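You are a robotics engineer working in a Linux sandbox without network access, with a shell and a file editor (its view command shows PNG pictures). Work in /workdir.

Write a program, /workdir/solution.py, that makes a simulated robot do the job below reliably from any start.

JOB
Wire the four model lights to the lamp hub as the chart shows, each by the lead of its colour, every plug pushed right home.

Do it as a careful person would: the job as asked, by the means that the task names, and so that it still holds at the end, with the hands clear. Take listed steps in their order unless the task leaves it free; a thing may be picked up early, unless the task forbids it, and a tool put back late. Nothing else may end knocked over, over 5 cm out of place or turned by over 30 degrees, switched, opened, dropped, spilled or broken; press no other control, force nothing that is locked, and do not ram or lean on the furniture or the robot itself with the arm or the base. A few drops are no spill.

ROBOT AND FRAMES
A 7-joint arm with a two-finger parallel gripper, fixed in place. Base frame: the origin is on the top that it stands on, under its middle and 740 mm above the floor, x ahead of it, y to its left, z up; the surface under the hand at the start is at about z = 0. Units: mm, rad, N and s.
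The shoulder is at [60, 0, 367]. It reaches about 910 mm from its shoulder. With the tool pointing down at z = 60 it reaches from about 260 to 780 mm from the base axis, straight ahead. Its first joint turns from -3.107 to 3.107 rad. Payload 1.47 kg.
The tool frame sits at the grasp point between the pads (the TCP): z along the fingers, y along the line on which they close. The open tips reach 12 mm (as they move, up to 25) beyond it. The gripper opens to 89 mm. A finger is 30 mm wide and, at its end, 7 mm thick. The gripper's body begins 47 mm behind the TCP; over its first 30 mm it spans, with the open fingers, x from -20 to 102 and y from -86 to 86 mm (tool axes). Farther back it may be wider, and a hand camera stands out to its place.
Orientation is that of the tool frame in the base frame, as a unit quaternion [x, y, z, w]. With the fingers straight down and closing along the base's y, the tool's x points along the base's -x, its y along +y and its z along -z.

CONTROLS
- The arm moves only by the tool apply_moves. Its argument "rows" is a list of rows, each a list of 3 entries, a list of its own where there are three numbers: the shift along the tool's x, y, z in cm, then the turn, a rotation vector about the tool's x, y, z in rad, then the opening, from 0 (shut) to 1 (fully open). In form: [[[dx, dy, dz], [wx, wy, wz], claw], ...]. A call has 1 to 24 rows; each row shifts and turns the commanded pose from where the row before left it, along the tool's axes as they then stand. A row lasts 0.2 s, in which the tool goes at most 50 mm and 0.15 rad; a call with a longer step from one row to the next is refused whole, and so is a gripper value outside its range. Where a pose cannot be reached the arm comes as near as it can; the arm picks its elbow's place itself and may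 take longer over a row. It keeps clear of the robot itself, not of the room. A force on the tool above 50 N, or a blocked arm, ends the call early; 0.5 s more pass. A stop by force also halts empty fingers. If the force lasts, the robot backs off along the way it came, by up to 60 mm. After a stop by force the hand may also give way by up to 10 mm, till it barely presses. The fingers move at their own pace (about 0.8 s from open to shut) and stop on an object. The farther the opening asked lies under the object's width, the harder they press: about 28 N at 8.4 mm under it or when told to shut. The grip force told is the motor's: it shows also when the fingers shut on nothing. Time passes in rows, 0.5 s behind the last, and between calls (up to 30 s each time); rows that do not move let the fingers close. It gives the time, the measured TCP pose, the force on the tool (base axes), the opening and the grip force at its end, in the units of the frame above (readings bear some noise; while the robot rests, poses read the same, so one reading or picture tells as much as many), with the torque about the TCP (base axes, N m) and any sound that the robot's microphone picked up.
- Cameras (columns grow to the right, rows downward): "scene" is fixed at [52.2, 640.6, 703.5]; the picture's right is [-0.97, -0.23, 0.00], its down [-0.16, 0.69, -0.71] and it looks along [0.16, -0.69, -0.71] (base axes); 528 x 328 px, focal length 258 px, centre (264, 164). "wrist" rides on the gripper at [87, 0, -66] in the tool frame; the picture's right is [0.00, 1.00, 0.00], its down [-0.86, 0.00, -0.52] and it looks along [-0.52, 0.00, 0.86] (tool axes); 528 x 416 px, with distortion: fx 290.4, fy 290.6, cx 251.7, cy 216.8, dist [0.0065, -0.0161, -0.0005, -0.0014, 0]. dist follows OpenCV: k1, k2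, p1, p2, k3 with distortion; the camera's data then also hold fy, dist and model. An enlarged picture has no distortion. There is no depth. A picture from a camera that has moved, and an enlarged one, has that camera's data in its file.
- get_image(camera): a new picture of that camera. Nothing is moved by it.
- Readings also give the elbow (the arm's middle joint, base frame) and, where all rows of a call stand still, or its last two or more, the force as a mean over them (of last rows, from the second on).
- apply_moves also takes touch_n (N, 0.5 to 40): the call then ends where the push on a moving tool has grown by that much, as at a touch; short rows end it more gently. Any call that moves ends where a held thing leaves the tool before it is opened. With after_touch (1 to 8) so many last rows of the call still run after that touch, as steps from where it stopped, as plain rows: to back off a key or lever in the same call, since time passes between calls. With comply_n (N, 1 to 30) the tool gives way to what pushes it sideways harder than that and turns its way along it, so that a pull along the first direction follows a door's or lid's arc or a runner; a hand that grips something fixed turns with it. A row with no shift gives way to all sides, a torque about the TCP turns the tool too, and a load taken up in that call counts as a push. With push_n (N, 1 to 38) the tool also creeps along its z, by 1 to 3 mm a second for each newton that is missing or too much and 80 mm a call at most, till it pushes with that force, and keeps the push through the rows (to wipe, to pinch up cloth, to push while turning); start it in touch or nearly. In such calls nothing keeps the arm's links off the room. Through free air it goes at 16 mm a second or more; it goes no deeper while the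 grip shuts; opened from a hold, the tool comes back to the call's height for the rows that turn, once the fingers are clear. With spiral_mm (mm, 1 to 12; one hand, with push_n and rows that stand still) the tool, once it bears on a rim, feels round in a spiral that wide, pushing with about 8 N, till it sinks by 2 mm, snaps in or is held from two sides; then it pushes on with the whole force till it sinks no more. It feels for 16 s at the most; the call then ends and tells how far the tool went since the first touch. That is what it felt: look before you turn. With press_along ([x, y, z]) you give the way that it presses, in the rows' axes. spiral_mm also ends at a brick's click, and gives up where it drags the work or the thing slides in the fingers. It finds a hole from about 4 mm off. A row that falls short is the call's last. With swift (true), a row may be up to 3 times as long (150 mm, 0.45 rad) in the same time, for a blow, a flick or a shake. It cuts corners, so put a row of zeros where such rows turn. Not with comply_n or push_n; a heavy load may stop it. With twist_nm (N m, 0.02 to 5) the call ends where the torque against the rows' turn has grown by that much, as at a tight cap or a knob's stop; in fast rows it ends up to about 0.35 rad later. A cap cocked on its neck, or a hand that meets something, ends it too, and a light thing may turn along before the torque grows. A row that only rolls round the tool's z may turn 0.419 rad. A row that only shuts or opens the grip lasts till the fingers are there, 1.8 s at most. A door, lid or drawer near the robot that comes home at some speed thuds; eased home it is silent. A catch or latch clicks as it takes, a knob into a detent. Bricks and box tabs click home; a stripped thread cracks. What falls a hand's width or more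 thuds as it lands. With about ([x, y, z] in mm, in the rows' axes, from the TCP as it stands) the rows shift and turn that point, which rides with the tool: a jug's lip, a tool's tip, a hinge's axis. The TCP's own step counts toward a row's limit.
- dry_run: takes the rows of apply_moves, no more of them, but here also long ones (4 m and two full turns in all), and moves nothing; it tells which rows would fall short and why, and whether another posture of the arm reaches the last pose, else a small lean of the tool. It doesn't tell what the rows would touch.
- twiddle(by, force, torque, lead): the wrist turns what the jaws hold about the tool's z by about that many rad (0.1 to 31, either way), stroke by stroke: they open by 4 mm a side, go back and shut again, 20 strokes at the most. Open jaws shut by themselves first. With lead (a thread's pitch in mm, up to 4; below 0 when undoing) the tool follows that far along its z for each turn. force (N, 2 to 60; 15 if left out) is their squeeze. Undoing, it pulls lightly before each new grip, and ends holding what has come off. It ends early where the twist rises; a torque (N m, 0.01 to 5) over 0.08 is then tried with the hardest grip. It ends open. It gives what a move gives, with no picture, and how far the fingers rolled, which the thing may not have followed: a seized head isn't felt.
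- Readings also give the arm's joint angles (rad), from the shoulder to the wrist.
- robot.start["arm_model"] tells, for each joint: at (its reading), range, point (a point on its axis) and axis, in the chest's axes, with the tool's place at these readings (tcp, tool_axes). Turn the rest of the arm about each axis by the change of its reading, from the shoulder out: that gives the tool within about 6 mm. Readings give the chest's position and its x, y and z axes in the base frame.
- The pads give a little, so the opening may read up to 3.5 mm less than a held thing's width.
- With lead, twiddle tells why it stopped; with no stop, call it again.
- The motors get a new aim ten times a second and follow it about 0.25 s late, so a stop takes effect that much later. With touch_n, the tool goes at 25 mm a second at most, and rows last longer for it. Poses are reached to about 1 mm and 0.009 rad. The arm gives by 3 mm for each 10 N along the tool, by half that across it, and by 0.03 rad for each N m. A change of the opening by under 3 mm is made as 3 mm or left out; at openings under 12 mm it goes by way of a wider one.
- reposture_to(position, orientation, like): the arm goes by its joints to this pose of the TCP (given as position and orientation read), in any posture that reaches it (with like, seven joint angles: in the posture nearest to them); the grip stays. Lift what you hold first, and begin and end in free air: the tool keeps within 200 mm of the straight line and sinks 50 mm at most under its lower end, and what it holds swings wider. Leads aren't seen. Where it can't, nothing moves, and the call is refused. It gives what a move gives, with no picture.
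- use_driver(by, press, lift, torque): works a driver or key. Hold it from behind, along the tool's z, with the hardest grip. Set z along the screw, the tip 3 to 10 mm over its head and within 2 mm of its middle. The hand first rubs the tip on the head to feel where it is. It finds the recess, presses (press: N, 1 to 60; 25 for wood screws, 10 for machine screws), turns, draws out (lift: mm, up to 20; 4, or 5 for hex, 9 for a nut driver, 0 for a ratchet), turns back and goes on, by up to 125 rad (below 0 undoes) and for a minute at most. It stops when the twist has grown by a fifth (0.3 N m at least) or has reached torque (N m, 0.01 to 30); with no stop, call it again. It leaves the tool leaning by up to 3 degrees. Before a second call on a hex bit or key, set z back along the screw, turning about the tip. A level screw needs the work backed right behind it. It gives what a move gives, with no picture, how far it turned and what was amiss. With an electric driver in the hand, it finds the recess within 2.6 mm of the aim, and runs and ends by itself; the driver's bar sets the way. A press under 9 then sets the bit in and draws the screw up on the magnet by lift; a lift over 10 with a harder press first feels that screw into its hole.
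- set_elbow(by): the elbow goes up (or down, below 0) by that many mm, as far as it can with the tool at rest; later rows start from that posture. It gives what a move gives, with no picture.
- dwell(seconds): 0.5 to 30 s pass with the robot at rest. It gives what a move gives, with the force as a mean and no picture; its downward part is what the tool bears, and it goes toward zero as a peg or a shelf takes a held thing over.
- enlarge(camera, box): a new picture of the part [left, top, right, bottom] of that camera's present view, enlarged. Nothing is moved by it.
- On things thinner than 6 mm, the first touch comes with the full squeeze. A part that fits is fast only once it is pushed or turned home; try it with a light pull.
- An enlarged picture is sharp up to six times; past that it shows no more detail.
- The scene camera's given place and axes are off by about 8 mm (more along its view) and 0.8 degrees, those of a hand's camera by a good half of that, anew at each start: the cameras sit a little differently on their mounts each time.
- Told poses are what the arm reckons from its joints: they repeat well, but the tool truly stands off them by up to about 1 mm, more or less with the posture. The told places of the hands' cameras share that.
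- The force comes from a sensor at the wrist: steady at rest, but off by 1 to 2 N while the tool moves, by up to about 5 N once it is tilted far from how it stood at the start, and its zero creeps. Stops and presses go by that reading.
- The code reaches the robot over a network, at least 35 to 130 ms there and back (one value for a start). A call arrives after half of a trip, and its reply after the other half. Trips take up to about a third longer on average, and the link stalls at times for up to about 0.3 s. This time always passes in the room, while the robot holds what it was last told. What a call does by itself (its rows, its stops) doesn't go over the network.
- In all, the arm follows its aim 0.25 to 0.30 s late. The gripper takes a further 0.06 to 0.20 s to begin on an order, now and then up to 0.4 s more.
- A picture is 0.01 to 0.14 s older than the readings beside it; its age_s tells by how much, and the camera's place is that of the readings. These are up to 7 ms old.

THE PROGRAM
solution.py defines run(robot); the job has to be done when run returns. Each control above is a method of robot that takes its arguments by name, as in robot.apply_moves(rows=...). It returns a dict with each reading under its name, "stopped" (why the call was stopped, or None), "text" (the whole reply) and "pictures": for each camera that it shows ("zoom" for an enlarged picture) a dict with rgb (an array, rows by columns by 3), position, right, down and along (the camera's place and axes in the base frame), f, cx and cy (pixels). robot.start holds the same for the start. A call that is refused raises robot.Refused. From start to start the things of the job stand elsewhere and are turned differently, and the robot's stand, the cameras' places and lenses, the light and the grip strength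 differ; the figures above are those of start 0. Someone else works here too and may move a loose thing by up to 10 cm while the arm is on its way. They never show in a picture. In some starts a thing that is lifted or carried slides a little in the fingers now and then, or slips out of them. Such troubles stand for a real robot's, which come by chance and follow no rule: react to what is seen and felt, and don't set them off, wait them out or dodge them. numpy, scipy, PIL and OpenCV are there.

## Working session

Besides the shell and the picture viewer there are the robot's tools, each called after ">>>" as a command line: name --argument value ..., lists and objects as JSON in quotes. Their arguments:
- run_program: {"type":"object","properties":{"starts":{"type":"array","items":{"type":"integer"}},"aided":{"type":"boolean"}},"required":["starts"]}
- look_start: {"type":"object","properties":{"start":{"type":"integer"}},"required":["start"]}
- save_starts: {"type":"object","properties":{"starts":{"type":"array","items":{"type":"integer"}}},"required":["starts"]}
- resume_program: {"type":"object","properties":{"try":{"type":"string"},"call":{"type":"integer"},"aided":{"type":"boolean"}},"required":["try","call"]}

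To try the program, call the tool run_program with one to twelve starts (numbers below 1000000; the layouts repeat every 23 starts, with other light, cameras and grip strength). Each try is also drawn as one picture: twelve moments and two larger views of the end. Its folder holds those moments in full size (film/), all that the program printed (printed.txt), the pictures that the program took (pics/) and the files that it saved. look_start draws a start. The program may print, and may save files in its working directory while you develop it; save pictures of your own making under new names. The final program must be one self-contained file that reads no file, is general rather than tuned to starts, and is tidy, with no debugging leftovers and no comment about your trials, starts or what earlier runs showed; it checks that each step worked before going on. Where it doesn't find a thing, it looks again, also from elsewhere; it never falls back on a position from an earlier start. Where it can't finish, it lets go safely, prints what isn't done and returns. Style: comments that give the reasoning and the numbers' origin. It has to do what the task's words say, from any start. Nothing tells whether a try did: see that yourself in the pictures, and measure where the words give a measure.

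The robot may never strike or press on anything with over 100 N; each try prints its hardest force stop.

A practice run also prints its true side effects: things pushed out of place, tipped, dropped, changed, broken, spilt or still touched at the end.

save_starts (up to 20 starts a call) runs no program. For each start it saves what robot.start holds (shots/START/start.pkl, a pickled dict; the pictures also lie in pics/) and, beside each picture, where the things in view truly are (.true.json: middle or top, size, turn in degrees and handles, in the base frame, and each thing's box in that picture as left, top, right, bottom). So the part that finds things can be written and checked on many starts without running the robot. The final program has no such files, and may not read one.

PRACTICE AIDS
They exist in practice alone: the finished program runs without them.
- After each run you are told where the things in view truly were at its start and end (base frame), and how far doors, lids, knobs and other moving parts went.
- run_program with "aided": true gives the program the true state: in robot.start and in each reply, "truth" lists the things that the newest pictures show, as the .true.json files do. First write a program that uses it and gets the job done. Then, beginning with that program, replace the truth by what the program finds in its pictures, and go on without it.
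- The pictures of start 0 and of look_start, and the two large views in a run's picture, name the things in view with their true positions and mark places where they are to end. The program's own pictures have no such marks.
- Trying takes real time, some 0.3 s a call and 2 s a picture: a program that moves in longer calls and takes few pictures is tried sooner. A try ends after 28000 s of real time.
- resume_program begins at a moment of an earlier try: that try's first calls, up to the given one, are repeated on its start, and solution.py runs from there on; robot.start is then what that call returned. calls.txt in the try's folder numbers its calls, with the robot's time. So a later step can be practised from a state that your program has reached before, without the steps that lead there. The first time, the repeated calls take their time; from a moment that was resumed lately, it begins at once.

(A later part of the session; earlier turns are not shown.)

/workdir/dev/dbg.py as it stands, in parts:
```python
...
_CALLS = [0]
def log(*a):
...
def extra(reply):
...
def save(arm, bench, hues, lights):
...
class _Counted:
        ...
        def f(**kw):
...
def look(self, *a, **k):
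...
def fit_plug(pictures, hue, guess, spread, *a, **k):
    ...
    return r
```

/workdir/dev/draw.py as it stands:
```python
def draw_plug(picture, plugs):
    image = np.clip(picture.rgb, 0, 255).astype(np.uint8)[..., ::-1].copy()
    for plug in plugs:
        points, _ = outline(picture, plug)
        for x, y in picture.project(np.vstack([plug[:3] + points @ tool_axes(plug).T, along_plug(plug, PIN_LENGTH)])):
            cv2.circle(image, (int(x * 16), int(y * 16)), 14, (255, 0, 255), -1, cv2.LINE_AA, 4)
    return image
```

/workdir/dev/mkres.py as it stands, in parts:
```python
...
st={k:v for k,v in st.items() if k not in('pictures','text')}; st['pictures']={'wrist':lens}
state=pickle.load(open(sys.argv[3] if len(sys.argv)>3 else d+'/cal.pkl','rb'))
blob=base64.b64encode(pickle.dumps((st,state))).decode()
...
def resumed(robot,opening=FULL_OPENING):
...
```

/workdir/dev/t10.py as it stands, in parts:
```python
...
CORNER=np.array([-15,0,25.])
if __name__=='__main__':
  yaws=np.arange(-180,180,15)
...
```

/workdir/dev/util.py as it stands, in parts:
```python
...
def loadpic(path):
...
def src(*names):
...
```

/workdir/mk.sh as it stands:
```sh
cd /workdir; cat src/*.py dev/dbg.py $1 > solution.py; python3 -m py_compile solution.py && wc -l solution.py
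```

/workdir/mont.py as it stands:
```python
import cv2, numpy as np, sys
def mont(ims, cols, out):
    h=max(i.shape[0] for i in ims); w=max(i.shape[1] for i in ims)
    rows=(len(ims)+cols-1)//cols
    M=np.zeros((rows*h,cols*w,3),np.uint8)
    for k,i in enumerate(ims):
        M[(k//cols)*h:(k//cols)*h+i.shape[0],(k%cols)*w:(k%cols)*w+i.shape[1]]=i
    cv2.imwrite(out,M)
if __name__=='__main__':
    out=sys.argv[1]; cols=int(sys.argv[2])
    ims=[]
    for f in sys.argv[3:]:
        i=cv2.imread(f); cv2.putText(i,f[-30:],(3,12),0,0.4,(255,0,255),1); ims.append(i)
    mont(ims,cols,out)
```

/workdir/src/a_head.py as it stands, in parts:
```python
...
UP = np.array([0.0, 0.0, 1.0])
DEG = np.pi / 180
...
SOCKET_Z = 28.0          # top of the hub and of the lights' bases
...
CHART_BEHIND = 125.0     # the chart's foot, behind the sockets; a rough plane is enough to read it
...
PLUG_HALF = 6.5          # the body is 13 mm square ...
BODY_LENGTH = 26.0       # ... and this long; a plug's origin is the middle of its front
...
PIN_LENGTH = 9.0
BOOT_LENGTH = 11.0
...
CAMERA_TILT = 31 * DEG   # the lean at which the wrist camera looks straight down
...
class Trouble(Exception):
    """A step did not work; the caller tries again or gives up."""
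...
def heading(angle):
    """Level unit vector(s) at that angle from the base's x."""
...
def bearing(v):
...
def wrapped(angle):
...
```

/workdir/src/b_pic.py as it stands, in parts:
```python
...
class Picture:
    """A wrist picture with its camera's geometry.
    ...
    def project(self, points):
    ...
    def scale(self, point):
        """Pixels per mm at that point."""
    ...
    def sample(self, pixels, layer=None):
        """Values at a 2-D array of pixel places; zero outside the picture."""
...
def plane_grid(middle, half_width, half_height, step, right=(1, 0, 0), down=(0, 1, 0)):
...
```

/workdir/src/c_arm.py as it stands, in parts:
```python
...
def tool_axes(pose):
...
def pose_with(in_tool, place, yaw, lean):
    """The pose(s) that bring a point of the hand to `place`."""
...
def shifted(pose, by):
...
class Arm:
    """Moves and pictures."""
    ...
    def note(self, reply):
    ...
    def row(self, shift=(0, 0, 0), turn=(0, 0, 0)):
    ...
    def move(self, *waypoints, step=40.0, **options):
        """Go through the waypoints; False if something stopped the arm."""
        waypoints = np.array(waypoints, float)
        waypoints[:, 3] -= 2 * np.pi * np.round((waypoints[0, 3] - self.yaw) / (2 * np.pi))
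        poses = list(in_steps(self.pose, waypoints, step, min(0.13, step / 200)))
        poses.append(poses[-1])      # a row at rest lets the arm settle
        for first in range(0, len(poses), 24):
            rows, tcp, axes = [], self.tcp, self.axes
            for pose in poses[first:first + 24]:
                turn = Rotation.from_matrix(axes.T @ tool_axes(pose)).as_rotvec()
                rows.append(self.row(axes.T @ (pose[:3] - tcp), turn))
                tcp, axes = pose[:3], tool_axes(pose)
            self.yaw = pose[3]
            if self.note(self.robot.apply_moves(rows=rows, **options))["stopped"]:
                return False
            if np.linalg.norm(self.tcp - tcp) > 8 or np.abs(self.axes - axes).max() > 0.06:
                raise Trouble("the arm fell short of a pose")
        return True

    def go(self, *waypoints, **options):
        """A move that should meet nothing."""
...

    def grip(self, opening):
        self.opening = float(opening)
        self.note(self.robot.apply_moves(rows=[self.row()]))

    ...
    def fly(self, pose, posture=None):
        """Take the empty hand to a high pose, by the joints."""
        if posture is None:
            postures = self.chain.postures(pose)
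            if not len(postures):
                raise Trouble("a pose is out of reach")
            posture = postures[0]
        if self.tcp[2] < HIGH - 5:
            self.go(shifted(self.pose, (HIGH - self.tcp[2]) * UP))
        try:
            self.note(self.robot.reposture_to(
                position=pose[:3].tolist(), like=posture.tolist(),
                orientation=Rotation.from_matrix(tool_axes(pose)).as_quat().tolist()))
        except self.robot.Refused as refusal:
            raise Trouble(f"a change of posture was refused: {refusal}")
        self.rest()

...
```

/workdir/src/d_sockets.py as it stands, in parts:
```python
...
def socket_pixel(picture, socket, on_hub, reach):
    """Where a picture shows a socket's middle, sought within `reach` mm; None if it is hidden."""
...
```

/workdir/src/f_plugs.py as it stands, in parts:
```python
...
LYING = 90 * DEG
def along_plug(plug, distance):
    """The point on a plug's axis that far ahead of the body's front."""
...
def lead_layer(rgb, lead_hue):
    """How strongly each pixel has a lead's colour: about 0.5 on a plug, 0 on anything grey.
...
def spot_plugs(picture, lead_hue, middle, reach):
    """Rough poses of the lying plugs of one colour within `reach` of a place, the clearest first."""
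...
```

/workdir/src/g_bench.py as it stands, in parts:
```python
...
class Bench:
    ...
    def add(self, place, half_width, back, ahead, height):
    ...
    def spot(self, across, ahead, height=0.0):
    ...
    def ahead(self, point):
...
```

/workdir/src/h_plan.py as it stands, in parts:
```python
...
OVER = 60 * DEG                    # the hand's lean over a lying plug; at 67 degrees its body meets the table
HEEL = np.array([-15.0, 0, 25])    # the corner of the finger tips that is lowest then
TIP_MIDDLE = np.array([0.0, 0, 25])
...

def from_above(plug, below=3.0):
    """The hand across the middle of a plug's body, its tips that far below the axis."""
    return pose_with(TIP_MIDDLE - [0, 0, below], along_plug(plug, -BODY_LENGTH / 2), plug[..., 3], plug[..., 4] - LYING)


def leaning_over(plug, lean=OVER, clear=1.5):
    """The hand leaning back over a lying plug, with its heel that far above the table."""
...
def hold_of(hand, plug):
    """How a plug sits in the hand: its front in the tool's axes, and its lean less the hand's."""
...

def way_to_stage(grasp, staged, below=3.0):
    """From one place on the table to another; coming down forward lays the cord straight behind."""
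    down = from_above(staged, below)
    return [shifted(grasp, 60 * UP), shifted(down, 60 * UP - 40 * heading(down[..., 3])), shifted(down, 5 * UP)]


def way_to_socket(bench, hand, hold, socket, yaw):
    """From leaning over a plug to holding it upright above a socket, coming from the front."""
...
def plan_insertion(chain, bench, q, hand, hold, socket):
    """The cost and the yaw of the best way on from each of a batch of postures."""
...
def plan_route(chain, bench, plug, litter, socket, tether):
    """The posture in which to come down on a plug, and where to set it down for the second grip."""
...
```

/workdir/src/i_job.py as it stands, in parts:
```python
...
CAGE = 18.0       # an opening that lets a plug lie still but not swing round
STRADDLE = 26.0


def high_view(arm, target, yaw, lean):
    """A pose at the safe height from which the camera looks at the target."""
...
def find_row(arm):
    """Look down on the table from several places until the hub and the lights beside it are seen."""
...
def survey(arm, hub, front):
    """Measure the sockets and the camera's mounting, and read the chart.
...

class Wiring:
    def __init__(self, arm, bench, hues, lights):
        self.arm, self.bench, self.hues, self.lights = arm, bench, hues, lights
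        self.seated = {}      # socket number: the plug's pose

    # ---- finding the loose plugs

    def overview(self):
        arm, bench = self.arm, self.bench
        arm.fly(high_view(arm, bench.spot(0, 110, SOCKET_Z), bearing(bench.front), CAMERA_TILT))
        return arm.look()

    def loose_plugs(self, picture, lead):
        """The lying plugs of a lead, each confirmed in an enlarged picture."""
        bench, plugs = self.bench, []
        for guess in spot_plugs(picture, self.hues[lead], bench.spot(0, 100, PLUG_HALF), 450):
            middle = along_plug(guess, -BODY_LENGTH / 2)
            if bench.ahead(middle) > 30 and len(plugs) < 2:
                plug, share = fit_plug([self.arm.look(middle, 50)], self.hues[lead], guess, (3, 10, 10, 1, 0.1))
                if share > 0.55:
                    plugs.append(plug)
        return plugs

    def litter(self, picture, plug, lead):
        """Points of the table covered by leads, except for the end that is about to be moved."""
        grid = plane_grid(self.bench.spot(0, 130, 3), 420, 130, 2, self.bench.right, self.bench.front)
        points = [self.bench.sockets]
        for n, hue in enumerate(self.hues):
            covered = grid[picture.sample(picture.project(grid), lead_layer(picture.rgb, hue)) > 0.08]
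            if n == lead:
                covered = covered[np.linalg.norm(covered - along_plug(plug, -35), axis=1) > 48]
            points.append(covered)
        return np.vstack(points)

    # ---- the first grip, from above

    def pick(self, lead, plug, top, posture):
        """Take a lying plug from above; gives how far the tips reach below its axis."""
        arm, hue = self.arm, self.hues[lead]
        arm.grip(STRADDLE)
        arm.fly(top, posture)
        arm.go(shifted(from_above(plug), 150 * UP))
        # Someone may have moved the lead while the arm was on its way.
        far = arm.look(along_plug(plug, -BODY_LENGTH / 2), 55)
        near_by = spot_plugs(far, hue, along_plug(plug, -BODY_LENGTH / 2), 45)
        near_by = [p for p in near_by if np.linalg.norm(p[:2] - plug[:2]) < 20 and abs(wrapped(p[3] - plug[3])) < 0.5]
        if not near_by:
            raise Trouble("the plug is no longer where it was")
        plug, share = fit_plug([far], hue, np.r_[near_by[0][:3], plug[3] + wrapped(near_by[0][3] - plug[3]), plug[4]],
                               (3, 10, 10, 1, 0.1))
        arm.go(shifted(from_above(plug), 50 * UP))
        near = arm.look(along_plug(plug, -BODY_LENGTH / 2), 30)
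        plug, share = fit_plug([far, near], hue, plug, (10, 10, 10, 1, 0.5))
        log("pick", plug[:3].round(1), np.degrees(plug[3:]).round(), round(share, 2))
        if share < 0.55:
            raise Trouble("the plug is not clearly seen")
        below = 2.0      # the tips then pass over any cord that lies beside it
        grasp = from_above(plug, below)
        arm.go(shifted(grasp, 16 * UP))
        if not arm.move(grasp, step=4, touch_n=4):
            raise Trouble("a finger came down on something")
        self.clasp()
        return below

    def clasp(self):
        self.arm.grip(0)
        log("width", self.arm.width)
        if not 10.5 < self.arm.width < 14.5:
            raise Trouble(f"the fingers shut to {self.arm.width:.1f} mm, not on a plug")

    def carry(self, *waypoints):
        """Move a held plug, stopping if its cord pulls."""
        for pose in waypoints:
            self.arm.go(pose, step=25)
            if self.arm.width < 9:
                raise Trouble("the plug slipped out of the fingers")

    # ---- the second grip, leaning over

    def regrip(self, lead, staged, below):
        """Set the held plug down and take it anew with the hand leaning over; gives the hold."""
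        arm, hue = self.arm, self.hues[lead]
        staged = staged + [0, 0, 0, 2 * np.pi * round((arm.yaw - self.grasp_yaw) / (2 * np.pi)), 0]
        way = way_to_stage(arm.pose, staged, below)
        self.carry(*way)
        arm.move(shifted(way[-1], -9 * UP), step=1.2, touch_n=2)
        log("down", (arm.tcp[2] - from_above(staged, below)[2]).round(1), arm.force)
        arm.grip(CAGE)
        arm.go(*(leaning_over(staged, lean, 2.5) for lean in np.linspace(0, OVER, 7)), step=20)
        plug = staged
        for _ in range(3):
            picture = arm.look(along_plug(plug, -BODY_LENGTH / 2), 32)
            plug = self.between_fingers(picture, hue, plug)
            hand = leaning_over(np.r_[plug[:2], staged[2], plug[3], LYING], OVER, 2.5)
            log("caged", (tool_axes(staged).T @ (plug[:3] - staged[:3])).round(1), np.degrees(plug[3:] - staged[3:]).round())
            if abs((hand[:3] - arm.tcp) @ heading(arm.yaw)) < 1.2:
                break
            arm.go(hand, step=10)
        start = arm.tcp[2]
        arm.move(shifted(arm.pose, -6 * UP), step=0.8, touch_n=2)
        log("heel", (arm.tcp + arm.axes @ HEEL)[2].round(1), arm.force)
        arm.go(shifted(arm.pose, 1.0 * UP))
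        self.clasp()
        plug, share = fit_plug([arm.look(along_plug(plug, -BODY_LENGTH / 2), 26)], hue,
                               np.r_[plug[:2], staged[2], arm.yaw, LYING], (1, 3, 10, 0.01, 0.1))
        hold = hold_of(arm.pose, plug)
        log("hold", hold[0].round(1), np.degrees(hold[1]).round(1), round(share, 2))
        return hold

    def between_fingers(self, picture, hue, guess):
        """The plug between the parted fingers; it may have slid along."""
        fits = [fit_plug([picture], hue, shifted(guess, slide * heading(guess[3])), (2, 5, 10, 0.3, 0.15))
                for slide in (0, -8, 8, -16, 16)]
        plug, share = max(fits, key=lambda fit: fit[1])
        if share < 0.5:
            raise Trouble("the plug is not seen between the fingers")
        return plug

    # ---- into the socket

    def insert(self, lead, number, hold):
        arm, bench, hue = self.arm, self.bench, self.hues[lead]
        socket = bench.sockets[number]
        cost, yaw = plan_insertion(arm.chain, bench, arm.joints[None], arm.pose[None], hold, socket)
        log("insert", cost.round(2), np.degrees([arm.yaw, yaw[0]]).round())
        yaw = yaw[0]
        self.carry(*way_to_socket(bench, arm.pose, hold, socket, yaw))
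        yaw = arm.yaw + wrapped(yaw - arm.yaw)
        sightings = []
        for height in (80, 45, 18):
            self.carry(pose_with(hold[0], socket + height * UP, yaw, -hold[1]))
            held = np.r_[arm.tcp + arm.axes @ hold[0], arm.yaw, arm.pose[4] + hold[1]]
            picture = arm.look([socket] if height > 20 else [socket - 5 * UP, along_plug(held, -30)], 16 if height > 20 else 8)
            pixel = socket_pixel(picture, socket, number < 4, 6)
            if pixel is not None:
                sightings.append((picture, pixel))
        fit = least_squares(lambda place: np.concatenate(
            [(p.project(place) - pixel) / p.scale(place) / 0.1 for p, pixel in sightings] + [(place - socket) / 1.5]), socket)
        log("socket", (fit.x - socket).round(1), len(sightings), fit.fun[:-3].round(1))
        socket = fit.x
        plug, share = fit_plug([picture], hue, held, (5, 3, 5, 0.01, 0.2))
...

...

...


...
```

```bash
cd /workdir; python3 - <<'E'
s=open('src/c_arm.py').read()
s=s.replace('''        waypoints = np.array(waypoints, float)
        waypoints[:, 3] -= 2 * np.pi * np.round((waypoints[0, 3] - self.yaw) / (2 * np.pi))
''','')
s=s.replace('''        try:
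            self.note(self.robot.reposture_to(''','''        self.yaw = pose[3]      # yaw is counted on past a half turn, so that routes say which way round
        try:
            self.note(self.robot.reposture_to(''')
s=s.replace('''    def grip(self, opening):''','''    def nudge(self, shift):
        """Shift the commanded pose, which under load lies beyond the measured one."""
        self.note(self.robot.apply_moves(rows=[self.row(self.axes.T @ shift / 2)] * 2))

    def grip(self, opening):''')
open('src/c_arm.py','w').write(s)

s=open('src/i_job.py').read()
a=s.index('class Wiring:')
s=s[:a]+'''class Wiring:
    """Puts plugs into sockets, one at a time."""

    def __init__(self, arm, bench, hues, lights):
        self.arm, self.bench, self.hues, self.lights = arm, bench, hues, lights
        self.seated = {}             # socket number: the yaw of the plug in it
        self.aim_error = 0.0         # along the camera's view, as felt at the last socket
        self.way_back = []           # poses that lead a held plug back to the table

    # ---- finding the loose plugs

    def overview(self, across=0):
        arm, bench = self.arm, self.bench
        arm.fly(high_view(arm, bench.spot(across, 110, SOCKET_Z), bearing(bench.front), CAMERA_TILT))
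        return arm.look()

    def loose_plugs(self, picture, lead):
        """The lying plugs of a lead, each confirmed in an enlarged picture; the handiest first."""
        bench, hue, found = self.bench, self.hues[lead], []
        wanted = sum(n not in self.seated for n in (lead, self.lights[lead]))
        for guess in spot_plugs(picture, hue, bench.spot(0, 100, PLUG_HALF), 450):
            middle = along_plug(guess, -BODY_LENGTH / 2)
            if bench.ahead(middle) < -CHART_BEHIND or len(found) == wanted:
                continue
            close = self.arm.look(middle, 50)
            plug, share = fit_plug([close], hue, guess, (10, 15, 15, 1, 0.1))
            standing = [np.linalg.norm(plug[:2] - bench.sockets[n][:2]) < 25 for n in self.seated]
            if share > 0.55 and not any(standing):
                under_fingers = plane_grid(along_plug(plug, -BODY_LENGTH / 2), 17, 22, 1,
                                           heading(plug[3]), heading(plug[3] + np.pi / 2))
                colours = close.sample(close.project(under_fingers))
                crowding = sum((lead_layer(colours, other) > 0.15).mean() for other in self.hues if other != hue)
                log("loose", plug[:3].round(), np.degrees(plug[3:]).round(), round(share, 2), round(crowding, 2))
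                found.append((20 * crowding + bench.ahead(plug) / 200 - share, plug))
        return [plug for _, plug in sorted(found, key=lambda f: f[0])]

    def litter(self, picture, plug, lead):
        """Points of the table covered by leads, except for the end that is about to be moved."""
        grid = plane_grid(self.bench.spot(0, 130, 3), 420, 130, 2, self.bench.right, self.bench.front)
        points = [self.bench.sockets]
        for n, hue in enumerate(self.hues):
            covered = grid[picture.sample(picture.project(grid), lead_layer(picture.rgb, hue)) > 0.08]
            if n == lead:
                covered = covered[np.linalg.norm(covered - along_plug(plug, -35), axis=1) > 48]
            points.append(covered)
        return np.vstack(points)

    # ---- the first grip, from above

    def pick(self, lead, plug, top, posture):
        arm, hue = self.arm, self.hues[lead]
        arm.grip(STRADDLE)
        arm.fly(top, posture)
        arm.go(shifted(from_above(plug), 150 * UP))
        # Someone may have moved the lead while the arm was on its way.
        far = arm.look(along_plug(plug, -BODY_LENGTH / 2), 55)
        near_by = [p for p in spot_plugs(far, hue, along_plug(plug, -BODY_LENGTH / 2), 45)
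                   if np.linalg.norm(p[:2] - plug[:2]) < 20 and abs(wrapped(p[3] - plug[3])) < 0.5]
        if not near_by:
            raise Trouble("the plug is no longer where it was")
        guess = np.r_[near_by[0][:3], plug[3] + wrapped(near_by[0][3] - plug[3]), LYING]
        plug, _ = fit_plug([far], hue, guess, (10, 15, 15, 1, 0.1))
        arm.go(shifted(from_above(plug), 50 * UP))
        near = arm.look(along_plug(plug, -BODY_LENGTH / 2), 30)
        plug, share = fit_plug([far, near], hue, plug, (10, 10, 10, 1, 0.2))
        log("pick", plug[:3].round(1), np.degrees(plug[3:]).round(), round(share, 2))
        if share < 0.55:
            raise Trouble("the plug is not clearly seen")
        grasp = from_above(plug)
        arm.go(shifted(grasp, 16 * UP))
        if not arm.move(grasp, step=3, touch_n=4):
            raise Trouble("a finger came down on something")
        self.clasp()
        self.way_back = [arm.pose]

    def clasp(self):
        self.arm.grip(0)
        if not 10.5 < self.arm.width < 14.5:
            raise Trouble(f"the fingers shut to {self.arm.width:.1f} mm, not on a plug")

    def holding(self):
        return self.arm.opening == 0 and self.arm.width > 9

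    def carry(self, *waypoints, tethered=False):
        """Move a held plug.  If the lead's other end is seated, go slowly and stop when the cord pulls."""
        for pose in waypoints:
            self.way_back.append(self.arm.pose)
            self.arm.go(pose, step=25, **({"touch_n": 8} if tethered else {}))
            if not self.holding():
                raise Trouble("the plug slipped out of the fingers")

    # ---- the second grip, leaning over

    def regrip(self, lead, staged, tethered):
        """Set the held plug down and take it anew with the hand leaning over; gives the hold."""
        arm, hue = self.arm, self.hues[lead]
        way = way_to_stage(arm.pose, staged)
        self.carry(*way, tethered=tethered)
        self.way_back = [arm.pose]
        arm.move(shifted(way[-1], -9 * UP), step=1.2, touch_n=2)
        down = (arm.tcp[2] - from_above(staged)[2]).round(1)
        arm.grip(CAGE)
        arm.go(*(leaning_over(staged, lean, 2.5) for lean in np.linspace(0, OVER, 7)), step=20)
        plug = staged
        for _ in range(3):
            plug = self.between_fingers(arm.look(along_plug(plug, -BODY_LENGTH / 2), 32), hue, plug)
            hand = leaning_over(np.r_[plug[:2], staged[2:]], OVER, 2.5)
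            log("caged", down, (tool_axes(staged).T @ (plug[:3] - staged[:3])).round(1), np.degrees(plug[3:] - staged[3:]).round())
            if abs((hand[:3] - arm.tcp) @ heading(arm.yaw)) < 1.2:
                break
            arm.go(hand, step=10)
        # The table, felt with the heel, tells the plug's distance better than its size in the picture.
        if arm.move(shifted(arm.pose, -6 * UP), step=0.8, touch_n=2):
            raise Trouble("the table was not felt")
        table = (arm.tcp + arm.axes @ HEEL)[2]
        if table > self.bench.table + 2.6:
            raise Trouble("a finger stands on a cord")
        arm.go(shifted(arm.pose, 1.0 * UP))
        self.clasp()
        self.way_back = [arm.pose]
        plug, share = fit_plug([arm.look(along_plug(plug, -BODY_LENGTH / 2), 26)], hue,
                               np.r_[plug[:2], table + PLUG_HALF, arm.yaw, LYING], RIGID)
        hold = hold_of(arm.pose, plug)
        log("hold", round(table, 1), arm.width, hold[0].round(1), np.degrees(hold[1]).round(1), round(share, 2))
        if share < 0.5 or not well_held(hold):
            raise Trouble("the plug is badly held")
        return hold

    @staticmethod
    def between_fingers(picture, hue, guess):
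        """The plug between the parted fingers; it may have slid along."""
        fits = [fit_plug([picture], hue, shifted(guess, slide * heading(guess[3])), (0.5, 5, 10, 0.3, 0.02))
                for slide in (0, -8, 8, -16, 16)]
        plug, share = max(fits, key=lambda fit: fit[1])
        if share < 0.5:
            raise Trouble("the plug is not seen between the fingers")
        return plug

    # ---- into the socket

    def sight(self, lead, number, hold, yaw):
        """Come down toward a socket, measuring it and the held plug with the same camera pose,
        so that the arm's and the camera's errors drop out.  Gives the socket and the hold."""
        arm, socket, sightings = self.arm, self.bench.sockets[number], []
        for height in (80, 45, 20):
            self.carry(pose_with(hold[0], socket + height * UP, yaw, -hold[1]))
            held = np.r_[arm.tcp + arm.axes @ hold[0], arm.yaw, arm.pose[4] + hold[1]]
            picture = arm.look(socket, 20) if height > 20 else arm.look([socket, along_plug(held, -32)], 12)
            pixel = socket_pixel(picture, socket, number < 4, 6)
            if pixel is not None:
                sightings.append((picture, pixel))
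        if not sightings:
            raise Trouble("the socket is hidden")
        found = least_squares(lambda place: np.concatenate(
            [(p.project(place) - pixel) / p.scale(place) / 0.15 for p, pixel in sightings] + [place - socket]), socket).x
        plug, share = fit_plug([picture], self.hues[lead], held, RIGID)
        log("sight", (found - socket).round(1), len(sightings), (tool_axes(held).T @ (plug[:3] - held[:3])).round(1), round(share, 2))
        if share < 0.6 or abs(plug[2] - held[2]) > 1.2:      # it has slid in the fingers
            plug, share = fit_plug([picture], self.hues[lead], held, (2, 1, 5, 0.01, 0.05), (8, 4, 2.5, 1.5, 1))
            log("SLID", (tool_axes(held).T @ (plug[:3] - held[:3])).round(1), np.degrees(plug[4]).round(1), round(share, 2))
        hold = hold_of(arm.pose, plug)
        if share < 0.5 or not well_held(hold):
            raise Trouble("the plug has shifted in the fingers")
        return found, hold

    def press(self, socket, hold):
        """Push the plug down in steps.  Gives how far its front still stands above the socket."""
        arm, rest, trace = self.arm, self.arm.force[2], []
        snapped = False
        for _ in range(20):
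            before = arm.tcp[2]
            arm.nudge(-2 * UP)
            snapped |= "snap" in arm.reply["text"]
            push, gap = arm.force[2] - rest, (arm.tcp + arm.axes @ hold[0] - socket)[2]
            trace.append("%.1f:%.0f%s" % (gap, push, "S" * ("snap" in arm.reply["text"])))
            stuck = before - arm.tcp[2] < 0.5
            on_rim = gap > PIN_LENGTH - 2 and push > 9 and stuck
            if on_rim or (snapped and push > 14 and stuck) or push > PUSH or gap < -3:
                break
        log("press", *trace)
        # The arm gives 0.3 mm for each newton; ease off, or it would jump on when the fingers part.
        for _ in range(3):
            if arm.force[2] - rest > 3:
                arm.nudge(0.3 * (arm.force[2] - rest - 1) * UP)
        return gap, snapped

    def insert(self, lead, number, hold, tethered):
        arm, bench = self.arm, self.bench
        cost, yaw = plan_insertion(arm.chain, bench, arm.joints[None], arm.pose[None], hold, bench.sockets[number])
        log("insert", cost.round(2), np.degrees([arm.yaw, yaw[0]]).round())
        if cost[0] > 100:
            raise Trouble("no safe way to the socket was found")
        yaw = yaw[0]
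        self.carry(*way_to_socket(bench, arm.pose, hold, bench.sockets[number], yaw), tethered=tethered)
        socket, hold = self.sight(lead, number, hold, yaw)
        # The hole takes the round pin from 1.3 mm off, and the picture is least sure along its view.
        for along, across in ((0, 0), (1.6, 0), (-1.6, 0), (3.2, 0), (-3.2, 0), (0.8, 1.5), (0.8, -1.5),
                              (-0.8, 1.5), (-0.8, -1.5), (4.8, 0), (-4.8, 0)):
            aim = socket + (self.aim_error + along) * heading(yaw) + across * heading(yaw + np.pi / 2)
            hover = pose_with(hold[0], aim + (PIN_LENGTH + 2.5) * UP, yaw, -hold[1])
            arm.go(shifted(arm.pose, max(hover[2] - arm.tcp[2], 0) * UP), hover, step=8)
            arm.go(hover)
            gap, snapped = self.press(socket, hold)
            if gap < PIN_LENGTH - 2:
                break
        else:
            raise Trouble("the pin did not find the hole")
        self.aim_error += 0.6 * along
        self.seated[number] = yaw
        bench.add(socket, 8, -8, 8, SOCKET_Z + BODY_LENGTH + BOOT_LENGTH)
        arm.grip(STRADDLE)
        arm.go(shifted(arm.pose, -45 * arm.axes[:, 2]), step=15)
        plug, share = fit_plug([arm.look(socket + 15 * UP, 28)], self.hues[lead], np.r_[socket, yaw, 0],
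                               (0.5, 2, 10, 0.1, 0.05))
        log("seated", (plug[:3] - socket).round(1), round(share, 2), snapped)

    def plug_in(self, lead, number, attempt):
        bench = self.bench
        for across in (0, 200, -200):
            picture = self.overview(across)
            plugs = self.loose_plugs(picture, lead)
            if plugs:
                break
        else:
            raise Trouble("no loose plug of the lead is in view")
        plug = plugs[attempt % len(plugs)]
        tether = next((bench.sockets[n] for n in (lead, self.lights[lead]) if n in self.seated), None)
        top, posture, staged = plan_route(self.arm.chain, bench, plug, self.litter(picture, plug, lead),
                                          bench.sockets[number], tether)
        self.pick(lead, plug, top, posture)
        hold = self.regrip(lead, staged, tether is not None)
        self.insert(lead, number, hold, tether is not None)

    def let_go(self):
        """Put a held plug back where it last lay, part the fingers and rise."""
        arm = self.arm
        if self.holding():
            for pose in self.way_back[:0:-1]:
                arm.move(pose, step=25)
            arm.move(shifted(self.way_back[0], 8 * UP), step=25)
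            arm.move(self.way_back[0], step=2, touch_n=3)
        arm.grip(STRADDLE)
        arm.move(shifted(arm.pose, -40 * arm.axes[:, 2]), step=20)

    def wire(self):
        # The hub's ends go first, then the lights from the inside out: that way no finished
        # lead arches over a socket that is still empty.
        ends = [(lead, lead) for lead in range(4)]
        ends += sorted(enumerate(self.lights), key=lambda end: np.linalg.norm(self.bench.sockets[end[1]] - self.bench.hub))
        for lead, number in ends:
            for attempt in range(3):
                if number not in self.seated:
                    checkpoint(self, lead, number)
                    try:
                        self.plug_in(lead, number, attempt)
                    except Trouble as trouble:
                        log("TROUBLE", lead, number, trouble)
                        self.arm.look()
                        self.let_go()
        self.overview()


def run(robot):
    arm = Arm(robot)
    for hub, front in find_row(arm):
        bench, hues, lights = survey(arm, hub, front)
        break
    save(arm, bench, hues, lights)
    Wiring(arm, bench, hues, lights).wire()
'''
s=s.replace('''STRADDLE = 26.0
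''','''STRADDLE = 26.0
PUSH = 26.0       # a plug begins to slide in the fingers at about 27 N
RIGID = (0.05, 3, 10, 0.005, 0.002)      # a fit's spread when a plug's distance and lean are known
''')
open('src/i_job.py','w').write(s)

s=open('src/h_plan.py').read()
s=s.replace('''def from_above(plug, below=3.0):
    """The hand across the middle of a plug's body, its tips that far below the axis."""
    return pose_with(TIP_MIDDLE - [0, 0, below],''','''def from_above(plug):
    """The hand across the middle of a plug's body.  The tips end 2 mm below its axis,
    which keeps them above any cord that lies beside it."""
    return pose_with(TIP_MIDDLE - [0, 0, 2],''').replace("def way_to_stage(grasp, staged, below=3.0):","def way_to_stage(grasp, staged):").replace("from_above(staged, below)","from_above(staged)")
s=s.replace('''def way_to_stage''','''def well_held(hold):
    """Whether a plug so held can go right home before the fingers meet the socket's top."""
    point, lean = hold
    corner = tool_axes([0, 0, 0, 0, -lean]) @ (HEEL * [-1, 1, 1] - point)
    return 1.5 < corner[2] < 10 and abs(lean - (LYING - OVER)) < 10 * DEG


def way_to_stage''',1)
open('src/h_plan.py','w').write(s)
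E
cat >> dev/dbg.py <<'E'
def checkpoint(w, lead, number):
    log("==", lead, number)
    pickle.dump((w.arm.mount, w.arm.gains, w.bench.sockets, w.bench.front, w.hues, w.lights, dict(w.seated), w.aim_error, w.arm.opening), open(f'state_{_CALLS[0]}.pkl', 'wb'))
_run0 = run
def run(robot):
    pickle.dump({k: v for k, v in robot.start.items() if k != 'pictures'}, open('start.pkl', 'wb'))
    _run0(robot)
E
cat > dev/ends.py <<'E'
import sys,glob,re
sys.path.insert(0,'/workdir'); from mont import mont
import cv2
n=sys.argv[1]; ims=[]
for d in sorted(glob.glob(f'/workdir/runs/{n}_*')):
    im=cv2.imread(sorted(glob.glob(d+'/pics/*_wrist.png'))[-1]); im=im[60:340].copy(); cv2.putText(im,d.split('_')[-1],(5,15),0,.6,(255,0,255),2); ims.append(im)
mont(ims,3,'/workdir/v/a.png')
E
sh mk.sh
```

```text
1264 solution.py
```

>>> run_program --starts '[0,2,3,4]'

```text
start 0: the program crashed; ended at 44 s after 32 calls; force stops 0; side effects: none; picture: runs/016_start0/film.png
truly, at the start (base frame, mm): blue lead middle [315.0, -18.0, 2.0]; blue plug middle [449.0, -30.0, 7.0], turned 145.0 degrees; blue plug middle [429.0, -74.0, 7.0], turned 67.0 degrees; red lead middle [255.0, 64.0, 2.0]; red plug middle [387.0, 89.0, 7.0], turned 8.0 degrees; red plug middle [380.0, 41.0, 7.0], turned -99.0 degrees; yellow lead middle [683.0, -18.0, 3.0]; yellow plug middle [550.0, -43.0, 7.0], turned -162.0 degrees; yellow plug middle [575.0, -85.0, 7.0], turned 48.0 degrees; green lead middle [592.0, 18.0, 3.0]; green plug middle [474.0, 83.0, 7.0], turned -115.0 degrees; green plug middle [466.0, 36.0, 7.0], turned -71.0 degrees; wiring chart middle [401.0, -367.0, 133.0], turned -180.0 degrees
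truly, at the end (base frame, mm): blue lead middle [315.0, -18.0, 2.0]; blue plug middle [449.0, -30.0, 7.0], turned 145.0 degrees; red lead middle [255.0, 64.0, 2.0]; red plug middle [387.0, 89.0, 7.0], turned 8.0 degrees; red plug middle [380.0, 41.0, 7.0], turned -99.0 degrees; yellow lead middle [683.0, -18.0, 3.0]; yellow plug middle [550.0, -43.0, 7.0], turned -162.0 degrees; yellow plug middle [575.0, -85.0, 7.0], turned 48.0 degrees; green lead middle [592.0, 18.0, 3.0]; green plug middle [474.0, 83.0, 7.0], turned -115.0 degrees; green plug middle [466.0, 36.0, 7.0], turned -71.0 degrees
Traceback (most recent call last):
  File "solution.py", line 1264, in run
    _run0(robot)
    ~~~~~^^^^^^^
  File "solution.py", line 1245, in run
    _run(_Counted(robot))
    ~~~~^^^^^^^^^^^^^^^^^
  File "solution.py", line 1216, in run
    bench, hues, lights = survey(arm, hub, front)
                          ~~~~~~^^^^^^^^^^^^^^^^^
  File "solution.py", line 947, in survey
    hues, lights = read_chart(arm.look(bench.spot(np.array([-330, 330]), -160, 130)), bench.hub, bench.front, names)
                   ~~~~~~~~~~^^^^^^^^^^^^^^^^^^^^^^^^^^^^^^^^^^^^^^^^^^^^^^^^^^^^^^^^^^^^^^^^^^^^^^^^^^^^^^^^^^^^^^^
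  File "solution.py", line 537, in read_chart
    raise Trouble("the chart's names do not match the labels")
<run_path>.Trouble: the chart's names do not match the labels

start 2: the program ran to its end; ended at 846 s after 594 calls; force stops 0; side effects: none; picture: runs/016_start2/film.png
truly, at the start (base frame, mm): blue lead middle [402.0, 9.0, 2.0]; blue plug middle [537.0, 22.0, 7.0], turned 156.0 degrees; blue plug middle [525.0, -25.0, 7.0], turned 78.0 degrees; red lead middle [355.0, 81.0, 2.0]; red plug middle [485.0, 119.0, 7.0], turned 15.0 degrees; red plug middle [482.0, 71.0, 7.0], turned -93.0 degrees; yellow lead middle [727.0, -9.0, 2.0]; yellow plug middle [604.0, 32.0, 7.0], turned -151.0 degrees; yellow plug middle [596.0, -16.0, 7.0], turned 5.0 degrees; green lead middle [746.0, 154.0, 2.0]; green plug middle [613.0, 132.0, 7.0], turned -162.0 degrees; green plug middle [637.0, 89.0, 7.0], turned 106.0 degrees
truly, at the end (base frame, mm): blue lead middle [525.0, -76.0, 33.0]; blue plug middle [591.0, 89.0, 7.0], turned -158.0 degrees; blue plug middle [580.0, -105.0, 46.0], turned -81.0 degrees; red lead middle [591.0, -80.0, 47.0]; red plug middle [745.0, -105.0, 42.0], turned -81.0 degrees; yellow lead middle [532.0, -80.0, 47.0]; yellow plug middle [375.0, -105.0, 42.0], turned 90.0 degrees; green lead middle [396.0, -110.0, 56.0]; green plug middle [260.0, -105.0, 42.0], turned -20.0 degrees; green plug middle [540.0, -105.0, 42.0], turned 99.0 degrees; wiring chart middle [572.0, -308.0, 133.0], turned -180.0 degrees
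TROUBLE 3 5 the plug is not seen between the fingers
TROUBLE 2 7 the plug is badly held
TROUBLE 1 4 the plug is badly held
TROUBLE 1 4 the plug is not seen between the fingers
TROUBLE 1 4 the plug is not seen between the fingers

start 3: the program ran to its end; ended at 777 s after 588 calls; force stops 0; side effects: none; picture: runs/016_start3/film.png
truly, at the start (base frame, mm): blue lead middle [246.0, 294.0, 4.0]; blue plug middle [338.0, 390.0, 7.0], turned 27.0 degrees; blue plug middle [357.0, 345.0, 7.0], turned 68.0 degrees; red lead middle [209.0, 197.0, 2.0]; red plug middle [254.0, 324.0, 7.0], turned 68.0 degrees; red plug middle [292.0, 293.0, 7.0], turned 55.0 degrees; yellow lead middle [501.0, 519.0, 2.0]; yellow plug middle [397.0, 433.0, 7.0], turned 15.0 degrees; yellow plug middle [439.0, 408.0, 7.0], turned 76.0 degrees; green lead middle [519.0, 574.0, 4.0]; green plug middle [388.0, 552.0, 7.0], turned 148.0 degrees; green plug middle [408.0, 508.0, 7.0], turned -169.0 degrees; wiring chart middle [621.0, 171.0, 133.0], turned -135.0 degrees
truly, at the end (base frame, mm): blue lead middle [424.0, 321.0, 31.0]; blue plug middle [354.0, 483.0, 7.0], turned -134.0 degrees; blue plug middle [483.0, 338.0, 48.0], turned -46.0 degrees; red lead middle [492.0, 385.0, 48.0]; red plug middle [601.0, 454.0, 47.0], turned -37.0 degrees; red plug middle [428.0, 279.0, 42.0], turned -35.0 degrees; yellow lead middle [433.0, 290.0, 45.0]; yellow plug middle [339.0, 191.0, 42.0], turned 125.0 degrees; yellow plug middle [513.0, 365.0, 46.0], turned 134.0 degrees; green lead middle [413.0, 278.0, 51.0]; green plug middle [367.0, 199.0, 47.0], turned 155.0 degrees; green plug middle [456.0, 308.0, 42.0], turned 146.0 degrees; wiring chart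 middle [621.0, 171.0, 133.0], turned -135.0 degrees
TROUBLE 2 2 the plug is not seen between the fingers
TROUBLE 3 5 the plug is badly held
TROUBLE 3 5 the plug is badly held
TROUBLE 2 7 no safe route was found
TROUBLE 2 7 no safe route was found
TROUBLE 2 7 a pose is out of reach
TROUBLE 1 4 the plug is not seen between the fingers
TROUBLE 1 4 the plug is not seen between the fingers
TROUBLE 1 4 the plug is not seen between the fingers

start 4: the program crashed; ended at 726 s after 551 calls; force stops 0; side effects: none; picture: runs/016_start4/film.png
truly, at the start (base frame, mm): blue lead middle [271.0, -11.0, 2.0]; blue plug middle [393.0, 33.0, 7.0], turned 130.0 degrees; blue plug middle [401.0, -15.0, 7.0], turned -134.0 degrees; red lead middle [332.0, 58.0, 2.0]; red plug middle [448.0, 116.0, 7.0], turned 67.0 degrees; red plug middle [462.0, 70.0, 7.0], turned -86.0 degrees; yellow lead middle [697.0, -10.0, 2.0]; yellow plug middle [564.0, 10.0, 7.0], turned -71.0 degrees; yellow plug middle [573.0, -38.0, 7.0], turned 28.0 degrees; green lead middle [589.0, 43.0, 2.0]; green plug middle [498.0, 23.0, 7.0], turned 156.0 degrees; green plug middle [485.0, -24.0, 7.0], turned 89.0 degrees
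truly, at the end (base frame, mm): blue lead middle [579.0, -96.0, 57.0]; blue plug middle [760.0, -105.0, 42.0], turned -91.0 degrees; blue plug middle [480.0, -105.0, 42.0], turned -82.0 degrees; red lead middle [522.0, -7.0, 20.0]; red plug middle [545.0, 108.0, 8.0], turned 170.0 degrees; red plug middle [601.0, 57.0, 7.0], turned 124.0 degrees; yellow lead middle [534.0, -64.0, 23.0]; yellow plug middle [520.0, -105.0, 42.0], turned 80.0 degrees; yellow plug middle [440.0, 83.0, 7.0], turned -59.0 degrees; green lead middle [516.0, -37.0, 19.0]; green plug middle [440.0, -105.0, 42.0], turned 100.0 degrees; green plug middle [507.0, -7.0, 7.0], turned 54.0 degrees
not seen between the fingers
TROUBLE 2 2 no safe route was found
TROUBLE 3 3 the plug is not seen between the fingers
TROUBLE 3 3 a finger came down on something
TROUBLE 3 3 the plug is not seen between the fingers
TROUBLE 3 5 the plug is not seen between the fingers
TROUBLE 3 5 a finger came down on something
TROUBLE 3 5 the plug is not seen between the fingers
TROUBLE 0 6 the plug is not seen between the fingers
TROUBLE 0 6 the plug is not seen between the fingers
TROUBLE 0 6 the plug is not seen between the fingers
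TROUBLE 1 4 the plug is badly held
TROUBLE 2 7 the arm fell short of a pose
Traceback (most recent call last):
  File "solution.py", line 1205, in wire
    self.plug_in(lead, number, attempt)
    ~~~~~~~~~~~~^^^^^^^^^^^^^^^^^^^^^^^
  File "solution.py", line 1170, in plug_in
    picture = self.overview(across)
  File "solution.py", line 964, in overview
    arm.fly(high_view(arm, bench.spot(across, 110, SOCKET_Z), bearing(bench.front), CAMERA_TILT))
    ~~~~~~~^^^^^^^^^^^^^^^^^^^^^^^^^^^^^^^^^^^^^^^^^^^^^^^^^^^^^^^^^^^^^^^^^^^^^^^^^^^^^^^^^^^^^^
  File "solution.py", line 338, in fly
    self.go(shifted(self.pose, (HIGH - self.tcp[2]) * UP))
    ~~~~~~~^^^^^^^^^^^^^^^^^^^^^^^^^^^^^^^^^^^^^^^^^^^^^^^
  File "solution.py", line 316, in go
    if not self.move(*waypoints, **options):
           ~~~~~~~~~^^^^^^^^^^^^^^^^^^^^^^^
  File "solution.py", line 311, in move
    raise Trouble("the arm fell short of a pose")
<run_path>.Trouble: the arm fell short of a pose

During handling of the above exception, another exception occurred:

Traceback (most recent call last):
  File "solution.py", line 1264, in run
    _run0(robot)
    ~~~~~^^^^^^^
  File "solution.py", line 1245, in run
    _run(_Counted(robot))
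    ~~~~^^^^^^^^^^^^^^^^^
  File "solution.py", line 1219, in run
    Wiring(arm, bench, hues, lights).wire()
    ~~~~~~~~~~~~~~~~~~~~~~~~~~~~~~~~~~~~~^^
  File "solution.py", line 1209, in wire
    self.let_go()
    ~~~~~~~~~~~^^
  File "solution.py", line 1193, in let_go
    arm.move(shifted(arm.pose, -40 * arm.axes[:, 2]), step=20)
    ~~~~~~~~^^^^^^^^^^^^^^^^^^^^^^^^^^^^^^^^^^^^^^^^^^^^^^^^^^
  File "solution.py", line 311, in move
    raise Trouble("the arm fell short of a pose")
<run_path>.Trouble: the arm fell short of a pose
```

```bash
cd /workdir; grep -E "press|seated|SLID" runs/016_start3/log.txt | cut -c1-150; grep -E "press|seated|SLID" runs/016_start2/log.txt | cut -c1-150 | head -8; grep -hE "hold" runs/016_start[23]/log.txt | cut -c1-70 | awk '{printf "%s | ", $0}'
cat > dev/fits.py <<'E'
# fits.py run call... : draws the last fit at or before each call
from util import *
import pickle
G=src('abcdef'); globals().update(G)
def load(d):
    cal=pickle.load(open(d+'/cal.pkl','rb')); F=[]; f=open(d+'/fits.pkl','rb')
    while True:
        try: F.append(pickle.load(f))
        except EOFError: break
    files=[p for p in sorted(glob.glob(d+'/pics/*.png'),key=lambda p:int(os.path.basename(p).split('_')[0])) if not os.path.basename(p).startswith('000')]
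    return cal,F,lambda n:Picture(loadpic(files[n]),cal[0],cal[1])
if __name__=='__main__':
  ims=[]
  for a in sys.argv[1:]:
    if '_' in a: cal,F,P=load('runs/'+a); name=a; continue
    c=max(f['call'] for f in F if f['call']<=int(a)); f=max([f for f in F if f['call']==c],key=lambda f:f['result'][1])
    im=draw_plug(P(f['pics'][-1]),[f['result'][0]]); cv2.putText(im,f"{name} {c} {f['who']} {f['result'][1]:.2f}",(5,20),0,.7,(255,0,255),2); ims.append(cv2.resize(im,None,fx=.7,fy=.7,interpolation=cv2.INTER_AREA))
  mont(ims,4,'v/a.png')
E
python3 dev/fits.py $(for s in 2 3 4; do echo 016_start$s; grep -E "TROUBLE.*(between|badly)" runs/016_start$s/log.txt | head -4 | sed 's/\[\([0-9]*\)\].*/\1/'; done) && echo ok
```

```text
[85] press 10.0:0 8.4:3 7.6:5 6.7:7 6.4:10 5.3:12 4.6:15 4.5:18 4.0:20 3.7:24 3.4:26
[91] seated [0.9 1.  3.3] 0.91 False
[143] press 9.7:-0 7.8:1 7.2:4 6.3:6 5.9:11 5.9:13 5.4:18 4.8:20 4.7:23 4.4:27
[149] seated [0.8 0.8 4.5] 1.0 False
[227] press 9.6:0 8.1:3 7.6:5 6.9:7 5.9:9 4.9:12 4.3:15 1.5:14S 0.5:17 0.5:21
[233] seated [0.2 0.2 0.3] 1.0 True
[285] press 9.6:0 8.4:3 7.5:6 6.8:8 5.8:11 5.4:14 4.5:19 4.0:21 0.1:18S 0.1:21
[290] seated [0.3 0.5 0.3] 0.99 True
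[340] press 9.8:-0 8.5:2 7.6:4 5.8:6 4.7:10 2.7:10 1.0:9S -0.0:13 -0.1:19
[345] seated [-0.   0.3  0.4] 0.95 True
[471] press 9.0:-0 8.1:2 7.4:5 6.7:6 6.3:8 5.4:10 5.1:12 4.7:14 4.5:16 4.4:18 4.0:20 3.9:23 3.3:25 3.1:26
[477] seated [1.  1.5 4.3] 0.75 False
[77] press 9.7:0 8.8:3 8.8:7 8.8:10
[94] press 9.3:0 8.1:3 7.1:4 6.7:8 6.4:11 5.9:14 5.7:16 5.0:20 4.6:23 4.0:25 2.1:25 0.6:28S
[100] seated [0.7 0.1 0.6] 1.0 True
[152] press 9.9:0 8.1:1 7.1:4 6.2:8 5.8:11 5.4:14 5.0:18 4.8:20 4.4:24 3.7:28
[158] seated [ 0. -0.  4.] 1.0 False
[211] press 9.8:-0 8.4:3 7.5:6 7.1:9 6.2:12 5.2:15 4.8:18 2.4:17 0.3:16S 0.2:21
[216] seated [0.7 0.1 0.3] 1.0 True
[267] press 9.6:0 8.0:3 7.8:4 6.6:7 5.7:10 5.0:13 4.5:17 2.3:18 1.7:21 1.2:24S 0.9:29
[60] hold 0.7 13.3 [-0.5  0.7 38.8] 29.9 0.95 | [129] hold 1.0 13.3 [-1.2  0.6 38.2] 29.8 0.89 | [187] hold 0.9 13.3 [-0.7  0.6 38.1] 30.4 0.93 | [243] hold 1.0 13.3 [-0.8  1.1 39. ] 29.8 0.82 | [300] hold 0.6 13.3 [-0.8  0.8 38.9] 30.3 0.95 | [384] hold 0.2 13.3 [-1.3  1.4 38.1] 29.9 0.82 | [442] hold 0.7 13.3 [ 1.3  7.2 42.9] 29.9 0.08 | [475] hold 0.5 13.3 [-0.3  0.6 40.4] 30.0 0.98 | [531] hold 0.6 13.3 [ 1.3 12.4 42.7] 29.7 0.12 | [60] hold 0.2 12.9 [-0.7  0.6 39.1] 30.0 0.88 | [120] hold 0.3 13.3 [-0.7  0.8 39. ] 30.1 0.93 | [204] hold -0.2 13.3 [-1.3  0.4 37.8] 30.1 0.9 | [262] hold 0.3 13.3 [-0.1  0.7 39.4] 30.1 0.83 | [318] hold 1.8 13.3 [-1.1  0.8 38.8] 30.0 0.88 | [373] hold 0.0 13.3 [ 1.6  6.1 43.6] 30.0 0.13 | [408] hold 0.1 13.3 [ 1.7  5.3 43.2] 29.6 0.14 | [444] hold 0.1 13.3 [ 2.1  1.2 43.7] 30.0 0.84 | ok
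```

View /workdir/v/a.png

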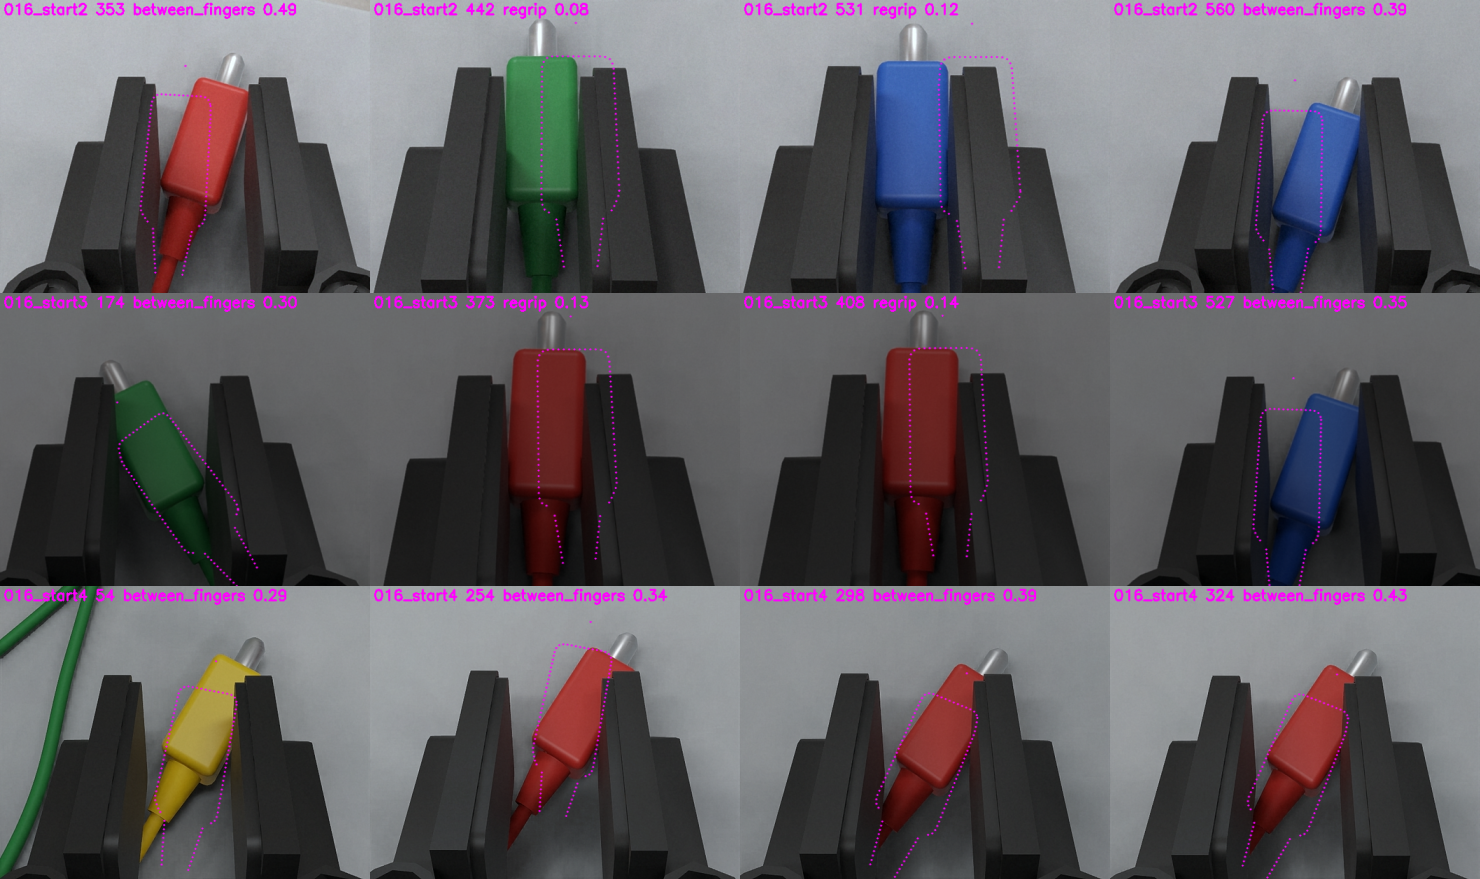

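```bash
cd /workdir; grep -E "sight" runs/016_start3/log.txt | head -2;  grep -E "sight" runs/016_start2/log.txt | head -2
cat > dev/e3.py <<'E'
def run(robot):
    arm=resumed(robot,0); yaw=arm.yaw; X=heading(yaw); Y=heading(yaw+np.pi/2); B=np.c_[X,Y,UP]; hover=arm.pose.copy(); tip=np.array([3.5,0,47])
    for method in ('plain','null','comply','null'):
        arm.go(hover,step=8); arm.go(hover,step=8)
        b=arm.tcp; f0=arm.force; m0=np.array(arm.reply['moment']); tr=[]
        if method!='comply':
            side=np.zeros(3)
            for k in range(16):
                arm.nudge(-2*UP+side)
                F=arm.force-f0; M=np.array(arm.reply['moment'])-m0-np.cross(arm.axes@tip/1000,F)
                d=(arm.tcp-b)@B
                tr.append('%.1f(%.1f,%.1f):%.0f(%.0f,%.0f)M%.0f,%.0f%s'%(d[2]+11.5,d[0],d[1],F[2],F@X,F@Y,M@X*100,M@Y*100,'S' if 'snap' in arm.reply['text'] else ''))
                if method=='null': side=0.2*(F-F[2]*UP)
                if F[2]>20: break
        else:
            r=arm.note(robot.apply_moves(rows=[arm.row()]*16,push_n=20,comply_n=1,press_along=(arm.axes.T@-UP).tolist()))
            tr=[(arm.tcp-b)@B+[0,0,11.5],((arm.force-f0)@B).round(),np.degrees(arm.pose[3:]-hover[3:]).round(1),extra(r)]
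        log(method,*tr)
        for k in range(2): arm.nudge(.2*(arm.force-f0))
        for k in range(4): arm.nudge(5*UP)
E
python3 dev/mkres.py runs/016_start3 dev/e3.py
```

```text
[72] sight [-1.7  1.5  1.2] 3 [ 0.  -0.1 -0.6] 0.88
[131] sight [-1.7  1.7  1.2] 3 [ 0.  -0.5 -0.1] 0.86
[71] sight [ 0.4 -0.9 -0.3] 3 [ 0.  -0.4  0.1] 0.98
[140] sight [ 0.4 -0.5  0. ] 3 [-0.  -0.1  0.2] 1.0
```

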